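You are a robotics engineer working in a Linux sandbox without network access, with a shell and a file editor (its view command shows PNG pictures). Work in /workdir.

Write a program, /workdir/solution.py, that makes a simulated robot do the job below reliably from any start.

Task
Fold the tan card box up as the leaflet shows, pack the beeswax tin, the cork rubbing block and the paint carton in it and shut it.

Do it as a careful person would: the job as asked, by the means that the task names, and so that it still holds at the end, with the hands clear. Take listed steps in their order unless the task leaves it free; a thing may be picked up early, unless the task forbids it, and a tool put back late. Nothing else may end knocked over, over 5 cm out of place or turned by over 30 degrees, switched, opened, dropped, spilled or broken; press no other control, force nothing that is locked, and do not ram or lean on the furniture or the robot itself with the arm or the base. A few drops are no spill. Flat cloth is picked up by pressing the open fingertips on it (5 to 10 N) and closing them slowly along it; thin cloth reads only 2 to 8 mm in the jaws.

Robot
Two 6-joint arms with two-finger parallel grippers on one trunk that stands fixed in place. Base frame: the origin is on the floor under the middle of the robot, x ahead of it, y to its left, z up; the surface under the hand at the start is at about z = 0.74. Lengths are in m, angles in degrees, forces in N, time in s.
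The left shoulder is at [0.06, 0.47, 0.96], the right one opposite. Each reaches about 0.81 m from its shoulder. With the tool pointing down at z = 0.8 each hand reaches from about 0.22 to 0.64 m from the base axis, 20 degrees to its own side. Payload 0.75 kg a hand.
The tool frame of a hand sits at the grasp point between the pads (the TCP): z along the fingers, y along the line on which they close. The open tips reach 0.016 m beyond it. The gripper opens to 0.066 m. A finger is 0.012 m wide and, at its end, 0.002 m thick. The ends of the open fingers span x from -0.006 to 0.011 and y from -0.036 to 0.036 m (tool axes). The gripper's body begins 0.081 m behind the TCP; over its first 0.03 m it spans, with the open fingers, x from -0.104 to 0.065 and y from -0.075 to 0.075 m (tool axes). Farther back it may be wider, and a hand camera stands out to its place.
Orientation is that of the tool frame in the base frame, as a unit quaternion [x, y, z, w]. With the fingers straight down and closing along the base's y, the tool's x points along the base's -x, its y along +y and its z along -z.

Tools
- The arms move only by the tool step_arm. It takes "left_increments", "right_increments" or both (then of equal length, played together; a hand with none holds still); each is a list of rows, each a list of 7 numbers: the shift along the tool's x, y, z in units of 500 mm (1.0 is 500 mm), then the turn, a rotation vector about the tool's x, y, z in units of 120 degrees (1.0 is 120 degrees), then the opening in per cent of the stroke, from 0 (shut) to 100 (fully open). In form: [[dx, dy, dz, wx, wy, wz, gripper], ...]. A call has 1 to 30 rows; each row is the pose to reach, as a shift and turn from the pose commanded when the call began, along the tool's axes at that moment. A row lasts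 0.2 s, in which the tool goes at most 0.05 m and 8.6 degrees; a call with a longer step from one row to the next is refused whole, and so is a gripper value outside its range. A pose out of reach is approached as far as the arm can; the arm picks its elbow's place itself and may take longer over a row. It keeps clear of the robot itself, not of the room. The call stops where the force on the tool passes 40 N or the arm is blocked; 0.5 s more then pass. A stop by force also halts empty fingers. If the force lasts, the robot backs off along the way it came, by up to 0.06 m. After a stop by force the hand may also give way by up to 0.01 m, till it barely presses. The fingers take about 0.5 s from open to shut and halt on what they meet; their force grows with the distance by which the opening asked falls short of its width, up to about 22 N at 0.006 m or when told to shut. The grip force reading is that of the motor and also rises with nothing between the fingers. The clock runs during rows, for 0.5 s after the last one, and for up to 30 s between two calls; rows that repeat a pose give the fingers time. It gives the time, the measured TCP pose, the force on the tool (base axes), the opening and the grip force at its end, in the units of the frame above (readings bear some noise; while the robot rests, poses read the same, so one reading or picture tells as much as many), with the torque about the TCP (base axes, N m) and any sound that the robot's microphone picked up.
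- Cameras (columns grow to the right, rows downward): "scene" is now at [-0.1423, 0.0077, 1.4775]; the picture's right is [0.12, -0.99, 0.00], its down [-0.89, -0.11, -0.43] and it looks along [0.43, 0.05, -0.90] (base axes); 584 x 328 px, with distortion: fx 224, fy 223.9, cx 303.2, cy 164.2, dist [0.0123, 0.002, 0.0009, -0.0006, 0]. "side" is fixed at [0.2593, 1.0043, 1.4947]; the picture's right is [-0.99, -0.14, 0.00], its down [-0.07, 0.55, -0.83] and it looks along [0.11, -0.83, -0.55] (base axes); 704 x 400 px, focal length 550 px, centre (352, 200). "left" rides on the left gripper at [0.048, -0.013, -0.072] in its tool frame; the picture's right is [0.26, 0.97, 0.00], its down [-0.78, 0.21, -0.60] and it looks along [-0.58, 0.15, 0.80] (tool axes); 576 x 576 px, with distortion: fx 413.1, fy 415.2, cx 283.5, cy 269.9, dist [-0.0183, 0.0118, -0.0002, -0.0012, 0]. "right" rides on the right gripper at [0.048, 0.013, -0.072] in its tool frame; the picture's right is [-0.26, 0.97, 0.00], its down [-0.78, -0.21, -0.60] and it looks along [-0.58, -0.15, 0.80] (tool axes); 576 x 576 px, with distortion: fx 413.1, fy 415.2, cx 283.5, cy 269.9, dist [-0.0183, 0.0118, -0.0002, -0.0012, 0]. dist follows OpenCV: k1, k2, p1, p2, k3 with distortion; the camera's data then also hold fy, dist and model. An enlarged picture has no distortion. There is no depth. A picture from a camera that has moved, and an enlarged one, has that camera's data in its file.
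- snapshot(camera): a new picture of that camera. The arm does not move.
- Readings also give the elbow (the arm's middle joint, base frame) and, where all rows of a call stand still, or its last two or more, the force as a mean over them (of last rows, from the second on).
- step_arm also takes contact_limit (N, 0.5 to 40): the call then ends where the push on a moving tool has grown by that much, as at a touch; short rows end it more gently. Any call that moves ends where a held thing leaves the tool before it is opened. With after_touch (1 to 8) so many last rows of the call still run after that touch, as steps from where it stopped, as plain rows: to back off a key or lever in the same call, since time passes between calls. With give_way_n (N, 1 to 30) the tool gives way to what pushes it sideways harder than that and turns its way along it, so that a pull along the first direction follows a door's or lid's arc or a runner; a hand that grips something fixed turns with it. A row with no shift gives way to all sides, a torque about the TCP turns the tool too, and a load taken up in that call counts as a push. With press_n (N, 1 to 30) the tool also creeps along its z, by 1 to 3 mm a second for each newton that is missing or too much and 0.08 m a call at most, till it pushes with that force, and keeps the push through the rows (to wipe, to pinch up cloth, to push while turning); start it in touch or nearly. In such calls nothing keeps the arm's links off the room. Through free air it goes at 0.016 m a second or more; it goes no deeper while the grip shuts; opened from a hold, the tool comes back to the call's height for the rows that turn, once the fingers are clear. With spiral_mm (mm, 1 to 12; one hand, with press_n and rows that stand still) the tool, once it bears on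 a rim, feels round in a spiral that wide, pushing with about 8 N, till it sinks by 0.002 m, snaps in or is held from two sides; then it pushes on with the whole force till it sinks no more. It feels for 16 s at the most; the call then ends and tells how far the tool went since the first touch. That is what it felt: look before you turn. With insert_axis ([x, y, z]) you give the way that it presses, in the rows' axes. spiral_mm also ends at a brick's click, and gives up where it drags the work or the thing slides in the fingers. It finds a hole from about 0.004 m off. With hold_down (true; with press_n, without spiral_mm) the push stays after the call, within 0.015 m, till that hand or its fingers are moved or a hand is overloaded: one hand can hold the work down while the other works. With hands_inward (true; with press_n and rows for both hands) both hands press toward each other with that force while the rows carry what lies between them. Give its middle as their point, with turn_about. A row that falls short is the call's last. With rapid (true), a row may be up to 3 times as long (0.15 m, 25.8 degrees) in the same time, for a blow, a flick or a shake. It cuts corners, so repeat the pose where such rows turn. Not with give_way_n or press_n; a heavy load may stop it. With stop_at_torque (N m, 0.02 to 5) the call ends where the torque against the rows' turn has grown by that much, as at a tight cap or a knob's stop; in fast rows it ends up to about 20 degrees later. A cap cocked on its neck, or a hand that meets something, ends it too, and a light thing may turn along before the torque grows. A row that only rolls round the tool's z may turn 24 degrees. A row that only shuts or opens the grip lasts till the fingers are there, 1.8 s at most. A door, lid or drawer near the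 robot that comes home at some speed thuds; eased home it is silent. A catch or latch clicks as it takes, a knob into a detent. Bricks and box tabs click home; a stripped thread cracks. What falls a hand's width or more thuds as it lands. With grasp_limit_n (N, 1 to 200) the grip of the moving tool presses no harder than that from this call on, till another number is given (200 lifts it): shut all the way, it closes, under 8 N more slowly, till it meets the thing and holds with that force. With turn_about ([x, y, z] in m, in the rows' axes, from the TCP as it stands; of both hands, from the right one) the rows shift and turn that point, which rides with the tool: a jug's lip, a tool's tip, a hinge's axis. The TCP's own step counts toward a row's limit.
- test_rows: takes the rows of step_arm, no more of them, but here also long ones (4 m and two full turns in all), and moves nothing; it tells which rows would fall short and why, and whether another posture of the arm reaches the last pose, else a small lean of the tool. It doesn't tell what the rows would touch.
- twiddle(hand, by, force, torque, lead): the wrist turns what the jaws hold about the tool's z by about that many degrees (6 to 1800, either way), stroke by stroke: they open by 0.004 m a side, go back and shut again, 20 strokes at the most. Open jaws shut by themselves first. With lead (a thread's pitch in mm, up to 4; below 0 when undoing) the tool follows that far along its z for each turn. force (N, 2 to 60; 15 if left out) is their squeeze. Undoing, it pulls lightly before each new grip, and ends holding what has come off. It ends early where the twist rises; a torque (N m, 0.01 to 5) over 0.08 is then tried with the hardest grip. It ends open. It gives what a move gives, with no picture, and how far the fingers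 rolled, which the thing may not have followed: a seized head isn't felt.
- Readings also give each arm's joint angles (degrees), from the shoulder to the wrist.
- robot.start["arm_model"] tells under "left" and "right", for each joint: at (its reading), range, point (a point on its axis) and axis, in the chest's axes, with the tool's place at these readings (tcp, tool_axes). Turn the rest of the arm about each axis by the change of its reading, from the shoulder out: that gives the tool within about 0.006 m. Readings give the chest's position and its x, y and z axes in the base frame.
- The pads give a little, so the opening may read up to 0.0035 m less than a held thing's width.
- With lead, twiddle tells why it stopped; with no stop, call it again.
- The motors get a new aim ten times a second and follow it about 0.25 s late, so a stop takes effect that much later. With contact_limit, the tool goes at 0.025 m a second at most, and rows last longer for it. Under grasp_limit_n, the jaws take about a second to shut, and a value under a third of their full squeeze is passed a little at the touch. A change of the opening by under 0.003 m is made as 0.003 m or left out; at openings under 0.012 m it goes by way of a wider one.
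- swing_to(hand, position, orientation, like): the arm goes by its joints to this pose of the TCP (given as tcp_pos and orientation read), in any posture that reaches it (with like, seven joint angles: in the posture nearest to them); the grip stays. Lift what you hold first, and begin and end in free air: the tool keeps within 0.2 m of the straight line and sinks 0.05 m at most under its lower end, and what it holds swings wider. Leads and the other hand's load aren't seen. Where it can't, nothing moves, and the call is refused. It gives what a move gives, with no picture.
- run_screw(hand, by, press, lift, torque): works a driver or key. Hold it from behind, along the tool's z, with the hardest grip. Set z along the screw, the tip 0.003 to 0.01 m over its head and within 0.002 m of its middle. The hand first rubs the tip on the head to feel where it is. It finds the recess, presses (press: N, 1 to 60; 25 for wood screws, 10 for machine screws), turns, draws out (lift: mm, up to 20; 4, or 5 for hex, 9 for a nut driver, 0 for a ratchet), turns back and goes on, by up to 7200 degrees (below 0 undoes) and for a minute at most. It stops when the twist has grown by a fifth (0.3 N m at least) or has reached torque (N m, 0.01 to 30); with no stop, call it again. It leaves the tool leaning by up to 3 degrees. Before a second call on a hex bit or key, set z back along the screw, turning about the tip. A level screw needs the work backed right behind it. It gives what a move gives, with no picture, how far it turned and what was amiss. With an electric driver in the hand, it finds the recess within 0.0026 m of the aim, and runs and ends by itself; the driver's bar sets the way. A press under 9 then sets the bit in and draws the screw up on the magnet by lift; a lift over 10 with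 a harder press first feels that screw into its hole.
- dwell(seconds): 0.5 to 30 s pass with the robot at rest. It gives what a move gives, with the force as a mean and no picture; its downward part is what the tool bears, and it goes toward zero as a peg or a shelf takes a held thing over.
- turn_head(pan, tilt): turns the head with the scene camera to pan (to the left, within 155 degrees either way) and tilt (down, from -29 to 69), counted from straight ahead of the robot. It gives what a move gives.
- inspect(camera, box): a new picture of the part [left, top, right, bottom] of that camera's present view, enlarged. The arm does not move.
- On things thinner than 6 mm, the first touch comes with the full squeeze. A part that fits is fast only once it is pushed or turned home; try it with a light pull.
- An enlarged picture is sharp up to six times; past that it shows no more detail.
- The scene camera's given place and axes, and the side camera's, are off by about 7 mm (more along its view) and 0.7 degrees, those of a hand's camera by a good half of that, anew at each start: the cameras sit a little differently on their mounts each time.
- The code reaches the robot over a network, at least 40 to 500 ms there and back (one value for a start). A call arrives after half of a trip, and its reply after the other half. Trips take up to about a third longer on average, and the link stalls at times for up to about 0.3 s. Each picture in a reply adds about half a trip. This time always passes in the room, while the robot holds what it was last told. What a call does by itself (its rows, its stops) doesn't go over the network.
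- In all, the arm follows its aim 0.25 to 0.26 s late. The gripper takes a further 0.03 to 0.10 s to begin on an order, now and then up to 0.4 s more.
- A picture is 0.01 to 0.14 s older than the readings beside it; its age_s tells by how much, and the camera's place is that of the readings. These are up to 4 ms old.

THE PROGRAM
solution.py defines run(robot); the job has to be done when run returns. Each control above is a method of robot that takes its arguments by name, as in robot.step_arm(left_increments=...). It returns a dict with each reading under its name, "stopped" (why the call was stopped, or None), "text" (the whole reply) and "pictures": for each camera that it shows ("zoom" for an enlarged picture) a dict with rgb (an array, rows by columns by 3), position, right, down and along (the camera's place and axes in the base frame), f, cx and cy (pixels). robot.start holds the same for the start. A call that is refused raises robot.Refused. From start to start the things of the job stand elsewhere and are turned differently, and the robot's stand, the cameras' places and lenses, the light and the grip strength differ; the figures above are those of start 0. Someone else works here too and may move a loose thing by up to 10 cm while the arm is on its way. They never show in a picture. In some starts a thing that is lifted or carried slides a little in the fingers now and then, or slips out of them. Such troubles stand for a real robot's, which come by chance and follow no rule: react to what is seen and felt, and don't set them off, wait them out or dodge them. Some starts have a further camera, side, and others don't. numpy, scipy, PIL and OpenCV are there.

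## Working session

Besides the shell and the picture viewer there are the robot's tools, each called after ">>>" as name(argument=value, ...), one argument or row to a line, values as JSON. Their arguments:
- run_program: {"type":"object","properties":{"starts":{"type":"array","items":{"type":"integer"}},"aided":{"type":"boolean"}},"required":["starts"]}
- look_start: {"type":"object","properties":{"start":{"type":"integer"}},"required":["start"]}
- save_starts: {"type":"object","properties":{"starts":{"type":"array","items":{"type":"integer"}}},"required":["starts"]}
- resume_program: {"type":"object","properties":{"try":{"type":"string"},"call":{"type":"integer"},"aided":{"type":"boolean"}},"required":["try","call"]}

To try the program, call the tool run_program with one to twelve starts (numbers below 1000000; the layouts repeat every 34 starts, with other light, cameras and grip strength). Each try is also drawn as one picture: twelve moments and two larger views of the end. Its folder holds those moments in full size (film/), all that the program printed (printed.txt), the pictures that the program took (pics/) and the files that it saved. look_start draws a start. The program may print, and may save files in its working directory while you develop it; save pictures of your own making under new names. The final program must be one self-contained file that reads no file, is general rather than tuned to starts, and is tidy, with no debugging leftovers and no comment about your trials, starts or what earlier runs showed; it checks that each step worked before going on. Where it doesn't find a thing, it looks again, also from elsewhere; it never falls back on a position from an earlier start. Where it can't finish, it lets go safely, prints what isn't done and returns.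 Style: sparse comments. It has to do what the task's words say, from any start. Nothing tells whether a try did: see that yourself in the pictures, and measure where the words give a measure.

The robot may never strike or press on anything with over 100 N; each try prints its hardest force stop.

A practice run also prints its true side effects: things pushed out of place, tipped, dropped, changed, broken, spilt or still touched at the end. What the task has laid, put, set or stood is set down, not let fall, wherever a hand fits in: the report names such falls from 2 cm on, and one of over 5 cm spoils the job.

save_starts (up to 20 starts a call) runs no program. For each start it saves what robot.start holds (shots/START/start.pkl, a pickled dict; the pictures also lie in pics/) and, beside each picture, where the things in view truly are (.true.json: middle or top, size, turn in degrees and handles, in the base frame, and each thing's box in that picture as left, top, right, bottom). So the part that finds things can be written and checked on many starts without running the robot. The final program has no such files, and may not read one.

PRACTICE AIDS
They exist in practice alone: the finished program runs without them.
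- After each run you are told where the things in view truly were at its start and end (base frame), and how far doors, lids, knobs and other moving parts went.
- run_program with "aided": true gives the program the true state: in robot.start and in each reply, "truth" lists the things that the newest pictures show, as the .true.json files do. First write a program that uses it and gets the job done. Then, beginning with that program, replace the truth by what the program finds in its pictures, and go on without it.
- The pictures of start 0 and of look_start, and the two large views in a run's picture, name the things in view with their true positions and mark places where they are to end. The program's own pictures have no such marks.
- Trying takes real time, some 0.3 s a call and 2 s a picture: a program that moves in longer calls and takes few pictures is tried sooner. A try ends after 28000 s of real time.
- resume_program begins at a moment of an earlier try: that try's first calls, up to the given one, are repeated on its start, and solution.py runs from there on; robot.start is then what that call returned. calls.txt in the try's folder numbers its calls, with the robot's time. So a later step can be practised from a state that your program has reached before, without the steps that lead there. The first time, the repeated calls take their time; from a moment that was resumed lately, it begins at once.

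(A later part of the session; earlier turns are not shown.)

```bash
cd /workdir; wc -l src/*.py *.py; cat src/g_fold.py
```

```text
    82 src/a_base.py
   123 src/b_arm.py
   113 src/c_box.py
   169 src/c_vision.py
   142 src/d_rig.py
   150 src/e_survey.py
   220 src/f_bench.py
   279 src/g_fold.py
   288 src/h_pack.py
   110 src/i_run.py
     9 build.py
     7 dev.py
   109 devkit.py
   118 dry.py
     2 e1.py
     4 ed.py
     2 exp.py
    16 geo.py
    41 kin.py
    19 kin_c.py
     5 lib.py
    42 lib0.py
    12 mont.py
    19 rect.py
  1798 solution.py
    28 sysid.py
     7 sysid2.py
    16 sysid3.py
    16 sysid4.py
    14 sysid5.py
    17 t1.py
    11 t10.py
    13 t11.py
    28 t12.py
    24 t13.py
    13 t14.py
    15 t15.py
    18 t16.py
    12 t17.py
    10 t18.py
    18 t19.py
    26 t2.py
    10 t20.py
    15 t21.py
    11 t22.py
    24 t23.py
    10 t24.py
    25 t3.py
    12 t4.py
    44 t5.py
     6 t6.py
    15 t7.py
    11 t8.py
     4 t9.py
     9 tab.py
    53 vis0.py
     9 vm.py
    11 x1.py
  4434 total


# For the panels that are raised off the table: the hand, the point of the edge that it takes,
# the bearing of its camera, and how far the panel is bent so that it springs back to its place.
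LIFTS = {
    "near side": ("left", (-140.3, 66), 90, 149), "far side": ("left", (140.3, 66), 90, 154),
    "inner": ("left", (0, 188.7), 0, None),
    "near wing": ("right", (-127.7, -250), -90, 150), "far wing": ("right", (127.7, -250), -90, 150),
    "flap": ("right", (0, -337.5), 0, 129)}
LOCKED = {"front": 89, "top": 86, "inner": 94}
SHUT = {"back": 88, "lid": 91, "flap": 88}


def sprung(bend):
    """The angle to which a crease springs back after it was held at this one."""
    return 0.63 * (bend - 7.5)


def between(stages, count):
    """That many even steps from each stage to the next."""
    return [step for ends in zip(stages, stages[1:]) for step in np.linspace(*ends, count + 1)[1:]]


class Folder(Bench):
    def __init__(self, robot):
        super().__init__(robot)
        self.bends = {}

    def bend_for(self, name, usual):
        """How far to bend a crease: farther than last time, if that proved too little."""
        short = sprung(usual) - self.angles[name]
        more = np.clip(short / 0.63, 0, 10) if short < 25 else 0
        self.bends[name] = min(self.bends[name] + more, usual + 15) if name in self.bends else usual
        return self.bends[name]

    def pry(self, panel, press=23, shove=5, squeeze=9, skid=6):
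        """One fingertip stands beside the crease while the other drags the panel's edge up."""
        (hand, edge, look, _), out = LIFTS[panel], CREASES[panel][1]
        arm, upright, angle = self.rig.arms[hand], tool(-abs(look)), 44 if panel == "inner" else 40
        edge, half = vec(*edge, 0), vec(0, np.sign(upright[:, 1] @ out) / 2, 0)
        outer, inner, down = 5 * EX + STROKE * half, 5 * EX - STROKE * half, -press * EZ

        def leaned(by):
            return rot(np.cross(out, EZ), by) @ upright

        def lifted(a, wider, lift=0, force=None):
            span = folded(panel, edge, {panel: a}) - edge + chord - CARD * EZ
            gap, lean = np.linalg.norm(span), np.degrees(np.arctan2(span[2], span @ out))
            point = foot + lift * EZ - out * (skid if lift else min(a / 20, 1) * skid)
            return station(point, leaned(lean), 5 * EX - gap * half, min(gap + wider, STROKE), force)

        self.doubt(panel, range(0, 34, 2))
        spot, self.offset[hand][2] = edge + 3 * out, 0
        self.descend(hand, station(spot + 7 * EZ, leaned(-4.5), outer, STROKE), 68, skip=())
        self.move(hand, station(spot - 2 * EZ, leaned(-4.5), outer, force=-5 * EZ), step=3)
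        if self.spot(hand, outer)[2] > 10:
            raise Failed("something lies beside the %s" % panel)
        self.offset[hand][2] = -self.spot(hand, outer)[2]
        tips(self, hand, 'land', out)
        self.move(hand, station(spot - STROKE * out + 2 * EZ, leaned(-2.6), inner, force=down))
        self.move(hand, *[(None, None, 48, down)] * 6, grasp_limit_n=squeeze)
        tips(self, hand, 'shut', out)
        foot, chord = self.spot(hand, 5 * EX - arm.width * half) * (1, 1, 0) + 2 * EZ, arm.width * out
        self.move(hand, *[lifted(a, -12, 0, down - shove * out) for a in np.r_[2:10:3, 12:angle + 1:4]])
        log(self, hand, 'up from %.0f ff%.0f' % (chord @ out, arm.grip))
        if arm.grip > 2:
            self.wait(6)
            self.angles[panel] = 19
        self.move(hand, lifted(angle, 0, 1), lifted(angle, 0, 5), lifted(0.75 * angle, 8, 8),
                  lifted(0.5 * angle, 8, 13), grasp_limit_n=200)
        tip = self.spot(hand)
        self.move(hand, (tip + 10 * out + 15 * EZ,), (tip + 20 * out + 50 * EZ, leaned(5)))

    def swept(self, name, angle, force=0, off=0):
        """The outer finger's pad under a panel's edge, later its tip on the panel's face."""
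        (hand, edge, look, _), out = LIFTS[name], CREASES[name][1]
        edge, axis = vec(*edge, -off), np.cross(out, EZ)
        lean = np.interp(angle, (25, 60), (4, 16)) if out[0] < 0 else 16
        if angle < 84 - lean:
            corner = folded(name, edge, {name: angle})
            point = corner - min(12, max(corner[2] - 1, 0)) * (rot(axis, -lean - 6) @ EZ) + off * out
        else:
            point = folded(name, edge - 12 * out, {name: angle})
        R = rot(axis, -lean) @ tool(look, -look, 15 * (look != 0))
        push = rot(axis, angle) @ (EZ - out * (angle < 45)) * force
        return station(point, R, (5 * (look == 0), np.sign(R[:, 1] @ out) * STROKE / 2, 0), STROKE, push)

    def raise_panel(self, name):
        (hand, _, _, usual), (parent, out, _) = LIFTS[name], CREASES[name]
        start, over = self.angles[name], self.bend_for(name, usual)
        self.doubt(name, np.r_[0:76:2, 76:112])
        self.hold(other(hand), -3 * out, y=-162 if parent == "lid" else None)
        self.recheck()
        self.descend(hand, self.swept(name, start, off=4 + start / 20), 45)
        self.move(hand, *[self.swept(name, a, 4) for a in np.r_[start:over:9, over]])
        self.rig.insist(hand, self.box.R @ rot(np.cross(out, EZ), over) @ EZ, 4)
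        self.wait(12)
        log(self, hand, 'held')
        self.angles[name] = sprung(over)
        for ear in carried_by(name)[1:]:
            self.angles[ear] = -18
            self.doubt(ear, range(-48, 1, 2))
        self.move(hand, *[self.swept(name, a, off=3) for a in np.linspace(over - 10, 0.5 * over - 3, 8)])
        self.rise(hand, 40)

    def square_side(self, name):
        start = min(self.angles[name], 80) - 4
        self.doubt(name, range(60, 105, 1))
        self.hold("right")
        self.recheck()
        self.descend("left", self.swept(name, start, off=6), 45)
        self.move("left", *[self.swept(name, a, 1) for a in np.linspace(start, 101, 6)])
        log(self, "left", 'pushed')
        self.move("left", *[self.swept(name, a, off=3) for a in (85, 75)])
        self.rise("left", 45)

    def fold_ear(self, name):
        """Push low on the ear, so that it folds and its side does not."""
        side, out, distance = CREASES[name]
        s, way = CREASES[side][1][0], out[1]
        hand, over = "left" if way > 0 else "right", self.bend_for(name, 147)
        upright, slope = tool(90 * way, -90 * way, 18), self.angles[side]

        def pushed(a, off=0, lift=0):
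            point = folded(name, (106 * s, way * (distance + 44), -off), {side: slope, name: a})
            lean = np.interp(a, (60, 130), (min(95 - slope, 16) if s > 0 else 7, -22))
            point[2] = 16 + lift + max(0, -lean) * 0.2
            gap = np.interp(a, (0, 40, 90, 125), (62, 40, 40, 12))
            return station(point, rot(EY, s * lean) @ upright, (10, -s * way * gap / 2, 0), gap)

        self.doubt(side, range(60, 105, 1))
        self.doubt(name, range(-48, 112, 3))
        self.hold(other(hand))
        self.recheck()
        start = min(self.angles[name], 60) - 3
        self.descend(hand, pushed(start, 12), 64, skip=(name,), pause=0.75)
        self.move(hand, *[pushed(a) for a in np.linspace(start, over, 15)])
        self.wait(10)
        log(self, hand, 'held')
        self.angles[name] = sprung(over)
        self.move(hand, *[pushed(a, 3) for a in np.linspace(over - 10, 75, 6)], pushed(75, 3, 55))

    def fold_front(self):
        """Roll the front wall, its top and the inner wall over the ears in one sweep.
        The top only folds before the inner wall does if the finger pushes close to their creases."""
        def rolled(front, top, inner, along, lean, gap, force, off=0):
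            angles, way = {"front": front, "top": top, "inner": inner}, front + top + inner
            if way < 115 - lean:
                corner = folded("inner", (0, 188.7, -off), angles)
                point = corner - min(12, max(corner[2] - 2, 0)) * (rot(EX, 25 - lean) @ EZ) + off * EY
            else:
                point = folded("inner", (0, 142.4 + along, -off), angles)
            push = rot(EX, way) @ (EZ - EY * (way < 50)) * force
            tip = 5 * EX - (gap / 2 + np.interp(way, (150, 200), (1.5, 0))) * EY
            return station(point, rot(EX, -lean) @ tool(0), tip, gap, push)

        def propped(front, height, gap, force):
            point = folded("front", (0, 86.6 + height, 0), {"front": front})
            return station(point, rot(EX, -42) @ tool(0), (5, gap / 2, 0), gap, -2 * EY - force * EZ)

        front, top, inner = [self.angles[name] for name in LOCKED]
        if front + top + inner < 100:
            bent, way = (max(top, 12), max(inner, 16)), rolled
            stages = [(front, top, inner, 32, 42, 0, 2.5), (max(front, 44), *bent, 32, 42, 10, 2.5), (66, *bent, 18, 38, 50, 2.5),
                      (90, *bent, 12, 34, 56, 4), (90, 55, 16, 12, 28, 56, 7), (90, 97, 16, 13, 14, 50, 7)]
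            first = rolled(*stages[0][:6], 0, 5)
        else:
            # Half rolled already: the outer finger props the front wall while the inner one presses by the ridge.
            stages, way = [(front - 14, 44, 60, 0), (90, 42, 60, 0), (90, 43, 18, 0), (90, 34, 18, 14)], propped
            first = propped(*stages[0])
        tuck = (90, 97, 16, 13, 14 if way is rolled else 36, 50 if way is rolled else 24, 7), (90, 97, 30, 30, 8, 42, 4), (90, 97, 58, 38, -8, 27, 3)
        sprung_back = [dict(zip(LOCKED, a)) for a in product((42, 51), range(4, 60, 7), (55, 65, 75))]
        early = [dict(zip(LOCKED, a)) for a in product(range(0, 57, 4), (3, 12, 30, 50), (6, 14, 22))]
        self.doubt("front", sprung_back + early * (inner < 40))
        self.hold("right", -5 * EY)
        self.recheck()
        self.descend("left", first, 40, 10 * EY)
        self.move("left", *[way(*s) for s in between(stages, 6)], *[rolled(*s) for s in between(tuck, 6)])
        log(self, "left", 'inner')
        self.angles.update(LOCKED)
        self.doubts = [("front", [LOCKED] + sprung_back)]
        self.lock_front()

    def lock_front(self):
        """Pinch the inner wall against the front wall, low down, and draw its tabs into the slots."""
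        R = rot(EX, 8) @ tool(0)
        self.move("left", station((0, 74, 12), R, gap=31, force=-3 * EZ))
        for gap in (20, 14):
            self.move("left", *[station((0, 88.5 - gap / 2, 13), R, gap=gap, force=2 * EY)] * 3)
        self.move("left", *[station((0, 83.5, 13), R, gap=0)] * 3)
        log(self, "left", 'shut g%.0f' % self.rig.arms["left"].grip)
        if self.rig.arms["left"].width < 14:
            self.move("left", *[station((0, 83.5, 13 - d), R, force=-3 * d * EZ) for d in (1, 2, 3, 4, 5, 6, 6)],
                      grasp_limit_n=11)
        tip = self.spot("left")
        self.move("left", (tip,), (tip,), (tip, None, self.rig.arms["left"].width + 20), (tip,), grasp_limit_n=200)
        log(self, "left", 'open')
        self.rise("left", 80)

    def seat_front(self):
        R = tool(90, -90, 8)
        self.descend("left", (vec(0, 83, 60), R, 50, None), 30)
        self.move("left", *[(vec(0, 83, 51.5), R, None, -f * EZ) for f in (5, 12, 20, 27, 27)], step=4)
        log(self, "left", 'pressed')
        self.angles.update({name: 89 for name in CREASES if "side" in name or "front ear" in name})
        self.rise("left", 50)

    def lift_lid(self):
        """Raise the lid by its flap, with a slight pull that keeps it in line with the back wall."""
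        flap = self.angles["flap"]

        def pinched(back, gap, off=0):
            point = folded("flap", (0, -317 - off, CARD / 2), {"back": back, "lid": min(back, 3), "flap": flap})
            pull = rot(EX, -back) @ EY * -min(back / 10, 3)
            return station(point, rot(EX, 90 - 0.8 * back - flap) @ tool(0), gap=gap, force=pull * (gap == 0))

        self.descend("right", pinched(0, 32), 40, -10 * EY)
        self.move("right", *[pinched(0, 0)] * 5, grasp_limit_n=8)
        self.move("right", *[pinched(a, 0) for a in np.r_[2:55:4]])
        log(self, "right", 'lifted')
        if self.rig.arms["right"].width < 1.2:
            raise Failed("the flap isn't in the fingers")
        self.wait(3)
        self.move("right", *[pinched(a, 0) for a in np.linspace(50, 28, 7)])
        self.move("right", *[pinched(28, 30)] * 3, pinched(28, 30, 40), grasp_limit_n=200)
        self.angles.update(back=24, lid=0)
        log(self, "right", 'let go')

    def behind(self, back, lid, along=None, force=0, off=0):
        """The right hand's fingertips on the outside of the lid, that far from its crease."""
        along = np.interp(lid, (30, 80), (100, 116)) if along is None else along
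        point = folded("lid", (0, -135.5 - along, -off), {"back": back, "lid": lid})
        return station(point, tool(-90, 90, 35), (10 * (back + lid < 125), 0, 0), 0, rot(EX, -back - lid) @ EZ * force)

    def stand_back_wall(self):
        """Get under the lid and stand it up, then run down it and push the back wall home."""
        back, lid = self.angles["back"], self.angles["lid"]
        half = max(0.75 * (90 - lid), back)
        stages = [(back - 4, lid, 144, 0), (half, 95 - half, 144, 0), (half, 95 - half, 0, 1), (90, 0, -4, 4)]
        self.move("right", self.behind(back, lid, 250), step=40, turn=8)
        self.move("right", self.behind(back, lid, 235, off=45), self.behind(back, lid, 144, off=45))
        log(self, "right", 'under')
        for k in range(3):
            self.move("right", *[self.behind(*s) for s in between(stages[k:k + 2], 8)])
            shot(self, [(x, y, z) for x in (-100, 100) for y in (-250, 100) for z in (0, 230)]); log(self, "right", 'stage%d' % k)
        self.wait(6)

    def shut(self):
        """The right hand swings the lid. The left one stands on the front wall, as a ramp for the flap."""
        def guide(lean, sway, lift=-1, force=13):
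            return station((0, 83, 52 + lift), rot(EY, sway) @ rot(EX, -lean) @ tool(0), (5, 6, 0), 12, -force * EZ)

        self.doubt("back", [SHUT] + [{"back": b, "lid": a} for b, a in product(range(0, 91, 8), range(0, 85, 7))])
        self.descend("left", guide(56, -8, 7, 0), 40, skip=())
        self.move("left", guide(56, -8), step=3)
        log(self, "left", 'stands')
        if self.angles["back"] + self.angles["lid"] < 15:
            self.lift_lid()
        self.stand_back_wall()
        lid = min(self.angles["lid"], 60)
        stages = (90, lid, 0, 3), (90, max(lid, 30), 100, 2), (90, 64, 111, 2)
        self.move("right", *[self.behind(*s) for s in between(stages, 9)])
        shot(self, [(x, y, z) for x in (-100, 100) for y in (-250, 100) for z in (0, 230)]); log(self, "right", 'lid64')
        # The ramp rears up and tucks the flap in. It sways sideways all the while, so that friction can't jam the flap.
        course = (56, -8, 64), (43, -3, 62), (30, 2, 61), (31, 6, 67), (33, 9, 73), (35, 12, 79)
        for ends in zip(course, course[1:]):
            part = between(ends, 5)
            self.move_together({"left": [guide(lean, sway) for lean, sway, _ in part],
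                                "right": [self.behind(90, a, force=4) for _, _, a in part]})
            log(self, "right", 'lid%d' % part[-1][2])
            if self.rig.miss("right")[2] > 9:
                raise Failed("the lid sticks")
        tip = self.spot("left")
        self.move("left", (tip + 3 * EZ,), (tip + vec(0, 20, 12),), (tip + vec(0, 60, 60),))
        self.move("right", *[self.behind(90, a, force=6) for a in (82, 85, 88, 91)])
        log(self, "right", 'down')
        self.wait(10)
        self.angles.update(SHUT)
        self.rise("right", 60)
```

```bash
cd /workdir; cat src/i_run.py; cat build.py; cat exp.py; cat devkit.py
```

```text
class Job(Packer):
    def __init__(self, robot):
        super().__init__(robot)
        self.done = []
        self.roomy = False

    def tries(self, name):
        return self.done.count(name)

    def fold_step(self):
        """The first step of the leaflet that is still to do: its name, how often it may be tried, and the step."""
        angles = self.angles

        def raised(name):
            if angles[name] < 9:
                return "lifting the " + name, 16, lambda: self.pry(name)
            return "folding the " + name, 6, lambda: self.raise_panel(name)

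        if angles["front"] < 80:
            for side in ("near side", "far side"):
                fair = 89 if self.tries("folding the " + side) < 3 else 70
                if angles[side] < (55 if self.tries("folding the near front ear") else fair):
                    return raised(side)
            for ear in ("near front ear", "far front ear"):
                if angles[ear] < 77:
                    return "folding the " + ear, 4, lambda: self.fold_ear(ear)
            for side in ("near side", "far side"):
                if angles[side] < 88 and self.tries("squaring the " + side) < 2:
                    return "squaring the " + side, 2, lambda: self.square_side(side)
            if angles["front"] + angles["top"] + angles["inner"] < 9:
                return "lifting the inner wall", 16, lambda: self.pry("inner")
            return "folding the front wall", 4, self.fold_front
        if self.tries("seating the front wall") < (1 if self.rig.clicks > 1 else 2):
            return "seating the front wall", 2, self.seat_front
        for ear in ("near back ear", "far back ear"):
            if angles[ear] < 75:
                return "folding the " + ear, 4, lambda: self.fold_ear(ear)
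        for name, least in (("near wing", 85), ("far wing", 85), ("flap", 71)):
            if angles[name] < least and (angles[name] < least - 8 or self.tries("folding the " + name) < 3):
                return raised(name)
        return None

    def room_step(self):
        """What has to be done so that the box lies where the hands can fold it."""
        place = self.folding_place()
        x, y, _ = place.local(self.box.o)
        astray = abs(x) > 9 or not -15 < y < 30 or abs(self.box.yaw) > 5
        if astray or not self.roomy:
            self.find_items()
            for item in self.in_the_way():
                if self.tries("moving aside the " + item.name) < 5:
                    return "moving aside the " + item.name, 5, lambda: self.put_aside(item)
            self.roomy = True
        if astray and self.done[-3:] != ["moving the box to fold it"] * 3:
            return "moving the box to fold it", 60, lambda: self.drag(place)
        return None

    def pack_step(self):
        if self.box.apart(PACKING_PLACE) > 20 and self.tries("moving the box to pack it") < 5:
            return "moving the box to pack it", 5, lambda: self.drag(PACKING_PLACE)
        self.find_items()
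        loose = [item for item in self.items if item.place and not (item.stowed and self.inside(item))]
        loose.sort(key=lambda item: min(arm.span(item.place.o) for arm in self.rig.arms.values()))
        for item in loose:
            for hand, _, goal in self.grasps(item, item.place, self.relief(item)):
                return "packing the " + item.name, 6, lambda: self.pack(item, hand, goal)
        loose = [item for item in loose if not self.inside(item)]
        for item in sorted(loose, key=lambda item: self.tries("fetching the " + item.name)):
            return "fetching the " + item.name, 6, lambda: self.bring_near(item)
        for item in self.items:
            if not (item.place or item.stowed):
                return "finding the " + item.name, 2, lambda: self.wait(3)
        return None

    def next_step(self):
        if not self.tries("shutting the lid"):
            step = self.fold_step()
            step = self.room_step() or step if step else self.pack_step()
            if step:
                return step
        if any(self.angles[name] != angle for name, angle in SHUT.items()):
            return "shutting the lid", 4, self.shut
        return None

    def work(self):
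        self.park(*HANDS)
        self.calibrate()
        self.carry_on()

    def carry_on(self):
        while True:
            stage(self)
            step = self.next_step()
            if step is None:
                return
            name, limit, act = step
            self.done.append(name)
            if self.tries(name) > limit:
                raise Failed(name + " doesn't succeed")
            note('\n>>', name)
            try:
                act()
                self.park(*HANDS)
            except (Failed, self.rig.robot.Refused) as trouble:
                print("Trouble in %s: %s" % (name, trouble))
                self.roomy = False
                self.withdraw()
            self.review()
"""build.py exp.py [run checkpoint] : assemble a development solution.py"""
import sys,glob,pickle,base64
src=''.join(open(f).read() for f in sorted(glob.glob('/workdir/src/*.py')))
state=None
if len(sys.argv)>3:
    run=glob.glob(f'/workdir/runs/{sys.argv[2]}*')[0]
    ck=pickle.load(open(f'{run}/ck_{sys.argv[3]}.pkl','rb')); state=base64.b64encode(pickle.dumps(ck)).decode()
    print('try',run.split('/')[-1],'call',ck['calls'])
open('/workdir/solution.py','w').write(src+'\nSTATE=%r\n'%state+open('/workdir/devkit.py').read()+open(sys.argv[1]).read())
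def experiment(job,at):
    job.carry_on() if at else job.work()

import pickle,base64,copy,traceback,time,io,sys,zlib
np.set_printoptions(precision=1,suppress=True,linewidth=200)
SHORT={'left side':'LS','right side':'RS','left front ear':'LFE','right front ear':'RFE','left back ear':'LBE','right back ear':'RBE','front wall':'FW','wall top':'WT','inner wall':'IW','back wall':'BW','lid':'LID','lid flap':'FL','left lid wing':'LW','right lid wing':'RW'}
Place.__str__=lambda s:"(%.0f,%.0f,%.1f)"%(s.x,s.y,s.yaw)
def tr(r): return {t['name']:t for t in r.get('truth') or []}
SAID={}; KNOWN={}; NREC=[0]
def tstr(r,full=False):
    t=tr(r); b=t.get('tan card box'); d={}
    if b: d['box']='%d,%d,%.0f%s'%(*[round(v*1000) for v in b['centre'][:2]],(b['yaw']%360)-180,' TILT%s'%b['tilt'] if b.get('tilt') else '')
    d.update({v:'%d'%round(t['tan card box '+k]['now']) for k,v in SHORT.items() if 'tan card box '+k in t})
    out=' '.join('%s=%s'%(k,v) for k,v in d.items() if (v!='0' if full else SAID.get(k,'0')!=v)); SAID.update(d)
    return out
def note(*a): print(*a,end=' ')
class Counted:
    def __init__(s,robot,n): s._r=robot; s.n=n; s.start=robot.start; s.Refused=robot.Refused; s.last=robot.start
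    def __getattr__(s,k):
        def f(**kw):
            s.n+=1; s.last=getattr(s._r,k)(**kw); KNOWN.update(tr(s.last))
            for key in s.last:
                if k=='step_arm' and key not in s.start and not key.startswith('stop') and key not in('heard','truth','stopped','text','pictures') and not key.startswith(('left_','right_')) and 'joints allow' not in key: note('{%s: %s}'%(key,str(s.last[key])[:150]))
            for line in s.last.get('text','').splitlines():
                if line.split(':')[0] not in s.last and k=='step_arm' and not line.startswith('stop'): note('{%s}'%line[:200])
            if s.last.get('heard'): note('[heard %s]'%s.last['heard'])
            return s.last
        return f
def pl(v):
    if isinstance(v,Place): return ('Place',v.x,v.y,v.yaw)
    if isinstance(v,Item): return ('Item',pl(v.place),v.stowed)
    return type(v)(pl(x) for x in v) if type(v) in(tuple,list) else {k:pl(x) for k,x in v.items()} if type(v) is dict else v
def unpl(v): return Place(*v[1:]) if type(v) is tuple and v and isinstance(v[0],str) and v[0]=='Place' else type(v)(unpl(x) for x in v) if type(v) in(tuple,list) else {k:unpl(x) for k,x in v.items()} if type(v) is dict else v
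def plain(o,skip): return {k:pl(v) for k,v in o.__dict__.items() if k not in skip and not callable(v)}
def unplain(o,d):
    for k,v in d.items(): setattr(o,k,unpl(v))
def checkpoint(job,name=None):
    sv=job.survey; n=job.rig.robot.n
    ck=dict(exact=1,known=KNOWN,clicks=job.rig.clicks,calls=n,name=name,job=plain(job,('rig','survey','plan','foreign')),arms={h:plain(a,()) for h,a in job.rig.arms.items()},survey=plain(sv,('rig','head','blank')),
            head=sv.head and dict(f=sv.head.f,c=sv.head.c,given=sv.head.given,pose=sv.head.pose,shape=sv.head.rgb.shape))
    pickle.dump(ck,open(f'ck_{name or n}.pkl','wb')); note('#%s'%n)
def stage(job):
    checkpoint(job)
    if 'hook' in globals(): hook(job)
def make(robot):
    if STATE is None: return Job(Counted(robot,0)),None
    ck=pickle.loads(base64.b64decode(STATE)); KNOWN.update(ck['known'])
    init=Arm.__init__; Arm.__init__=lambda s,h,st:unplain(s,ck['arms'][h]); job=Job(Counted(robot,ck['calls'])); Arm.__init__=init
    j=ck['job']; j.pop('holder',0); j.setdefault('done',list(j.pop('tries',__import__('collections').Counter()).elements()))
    for a in job.rig.arms.values(): a.range[2,0]=a.STRAIGHT; a.__dict__.setdefault('home',a.q)
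    items=job.items; job.rig.clicks=ck['clicks']; unplain(job.survey,ck['survey']); unplain(job,ck['job'])
    if job.items is not items:
        for it,(_,p,s) in zip(items,job.items): it.place,it.stowed=p,s
        job.items=items
    v=job.survey.head=View.__new__(View); v.__dict__.update(ck['head']); v.rgb=np.zeros(v.shape,np.uint8)
    if not ck.get('exact'):
        for a in job.rig.arms.values(): a.bias[:]=0
        job.rig.adrift=set(HANDS); job.park(*HANDS)
    else: job.rig.adrift=set()
    return job,ck['name'] or 'stage'
def log(job,h,tag=''):
    a=job.rig.arms[h]; r=job.rig.reply
    f=lambda v:','.join('%d'%round(x) for x in v); note('\n  '+tag,'m',f(job.rig.miss(h)@job.box.R),'w%.0f'%a.width,'F',f(np.array(r[h+'_contact_force'])@job.box.R),tstr(r))
def shot(job,pts=None,cam='side'):
    b=job.box; pts=b.world(pts if pts is not None else [(x,y,z) for x in(-150,150) for y in(-200,200) for z in(0,100)])
    if cam=='scene': return job.survey.zoom(pts)
    if not hasattr(job.rig,'side'): job.rig.side=job.rig.look('side')
    uv=job.rig.side.pixels(pts); m=(uv.min(0)+uv.max(0))/2; hw=max(np.ptp(uv[:,0]),np.ptp(uv[:,1])*1.76,118)/2; hw=vec(hw,hw/1.76)
    job.rig.robot.inspect(camera='side',box=[int(v) for v in np.clip(np.r_[m-hw,m+hw],0,(704,400)*2)])
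def run(robot):
    job,at=make(robot); t=time.time()
    try: experiment(job,at); print('\nDONE')
    except Failed as e: print('\nFAILED',e,[f'{f.name}:{f.lineno}' for f in traceback.extract_tb(e.__traceback__)][1:4],tstr(job.rig.reply))
    except Exception: traceback.print_exc(file=sys.stdout)
    print('clock %.0f'%job.rig.reply['clock'],'real %.0f'%(time.time()-t),'cpu %.0f'%time.process_time())
LONG={'far':'left','near':'right'}
FULL={'front':'front wall','top':'wall top','inner':'inner wall','back':'back wall','lid':'lid','flap':'lid flap'}
def true_name(n):
    if n in FULL: return 'tan card box '+FULL[n]
    a,b=n.split(' ',1); return 'tan card box %s %s'%(LONG[a],'lid wing' if b=='wing' else b)
def true_angle(job,n): return KNOWN.get(true_name(n),{}).get('now',0)
def record(job,view,angles=None,tag=''):
    pickle.dump(dict(jpg=cv2.imencode('.png',view.rgb)[1],f=view.f,c=view.c,pose=view.pose,box=pl(job.box),angles={n:true_angle(job,n) for n in CREASES},believed=dict(job.angles),truth=dict(KNOWN),seen=list(tr(job.rig.robot.last)),tag=tag,camera=view.camera,hue=job.survey.card_hue),open('view%03d.pkl'%job.rig.robot.n,'wb'))
def said(job,box,share):
    b=KNOWN.get('tan card box')
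    if not b:
        if share<0.7: note('[share %.2f]'%share)
        return
    e=np.array([box.x-b['centre'][0]*1000,box.y-b['centre'][1]*1000,(box.yaw-b['yaw'])%360-180])
    if share<0.7 or np.abs(e-getattr(job,'off',e)).max()>2.5 or not hasattr(job,'off'): note('[reloc err',e,'%.2f]'%share)
    if not hasattr(job,'off'): job.off=e
def judged(job):
    names=[n for name,ch in job.doubts for n in ch[0]]
    note('\n  =',job.box,*['%s %d%s'%(n,job.angles[n],'(%d)'%round(true_angle(job,n)) if KNOWN else '') for n in names],tstr(job.rig.robot.last))
def tips(job,h,tag,out):
    a=job.rig.arms[h]; R=a.pose()[1]; s=np.sign(R[:,1]@job.box.R@out)
    o,i=[job.spot(h,(5,k*s*a.width/2,0)) for k in(1,-1)]
    note(tag,'w%.1f g%.0f in %.1f,%.1f out %.1f,%.1f'%(a.width,a.grip,i@out,i[2],o@out,o[2]),'Fz%.0f;'%job.rig.reply[h+'_contact_force'][2])
def sighted(job,h,v,e,pose,n,shift):
    note('sight',n,shift@job.box.R)
    im=v.rgb.copy()
    for P,c in((v.pose,(255,0,0)),(pose,(0,255,0))):
        for u in v.pixels(e[0],P):
            if np.abs(u).max()<2000: cv2.circle(im,tuple(int(x) for x in u),1,c,-1)
    cv2.imwrite('hand%03d.jpg'%job.rig.robot.n,im[...,::-1]); record(job,v,tag='hand')
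def spotted(job,view,item,seen=0):
    p=item.place if seen==0 else seen; t=KNOWN.get(item.name); record(job,view,tag='items')
    s='%s %s'%(item.name[:4],p)
    if seen!=0 or p is None or job.survey.score<0.8 or not hasattr(item,'told') or np.linalg.norm(item.told-p.o)>4:
        note('\n  '*(item is job.items[0] and seen==0)+s,'%.2f'%job.survey.score,'' if not t else 'e%s'%np.array([p.x-t['centre'][0]*1000,p.y-t['centre'][1]*1000]).round() if p else 'true %s'%t['centre'])
    if p and seen==0: item.told=p.o
```

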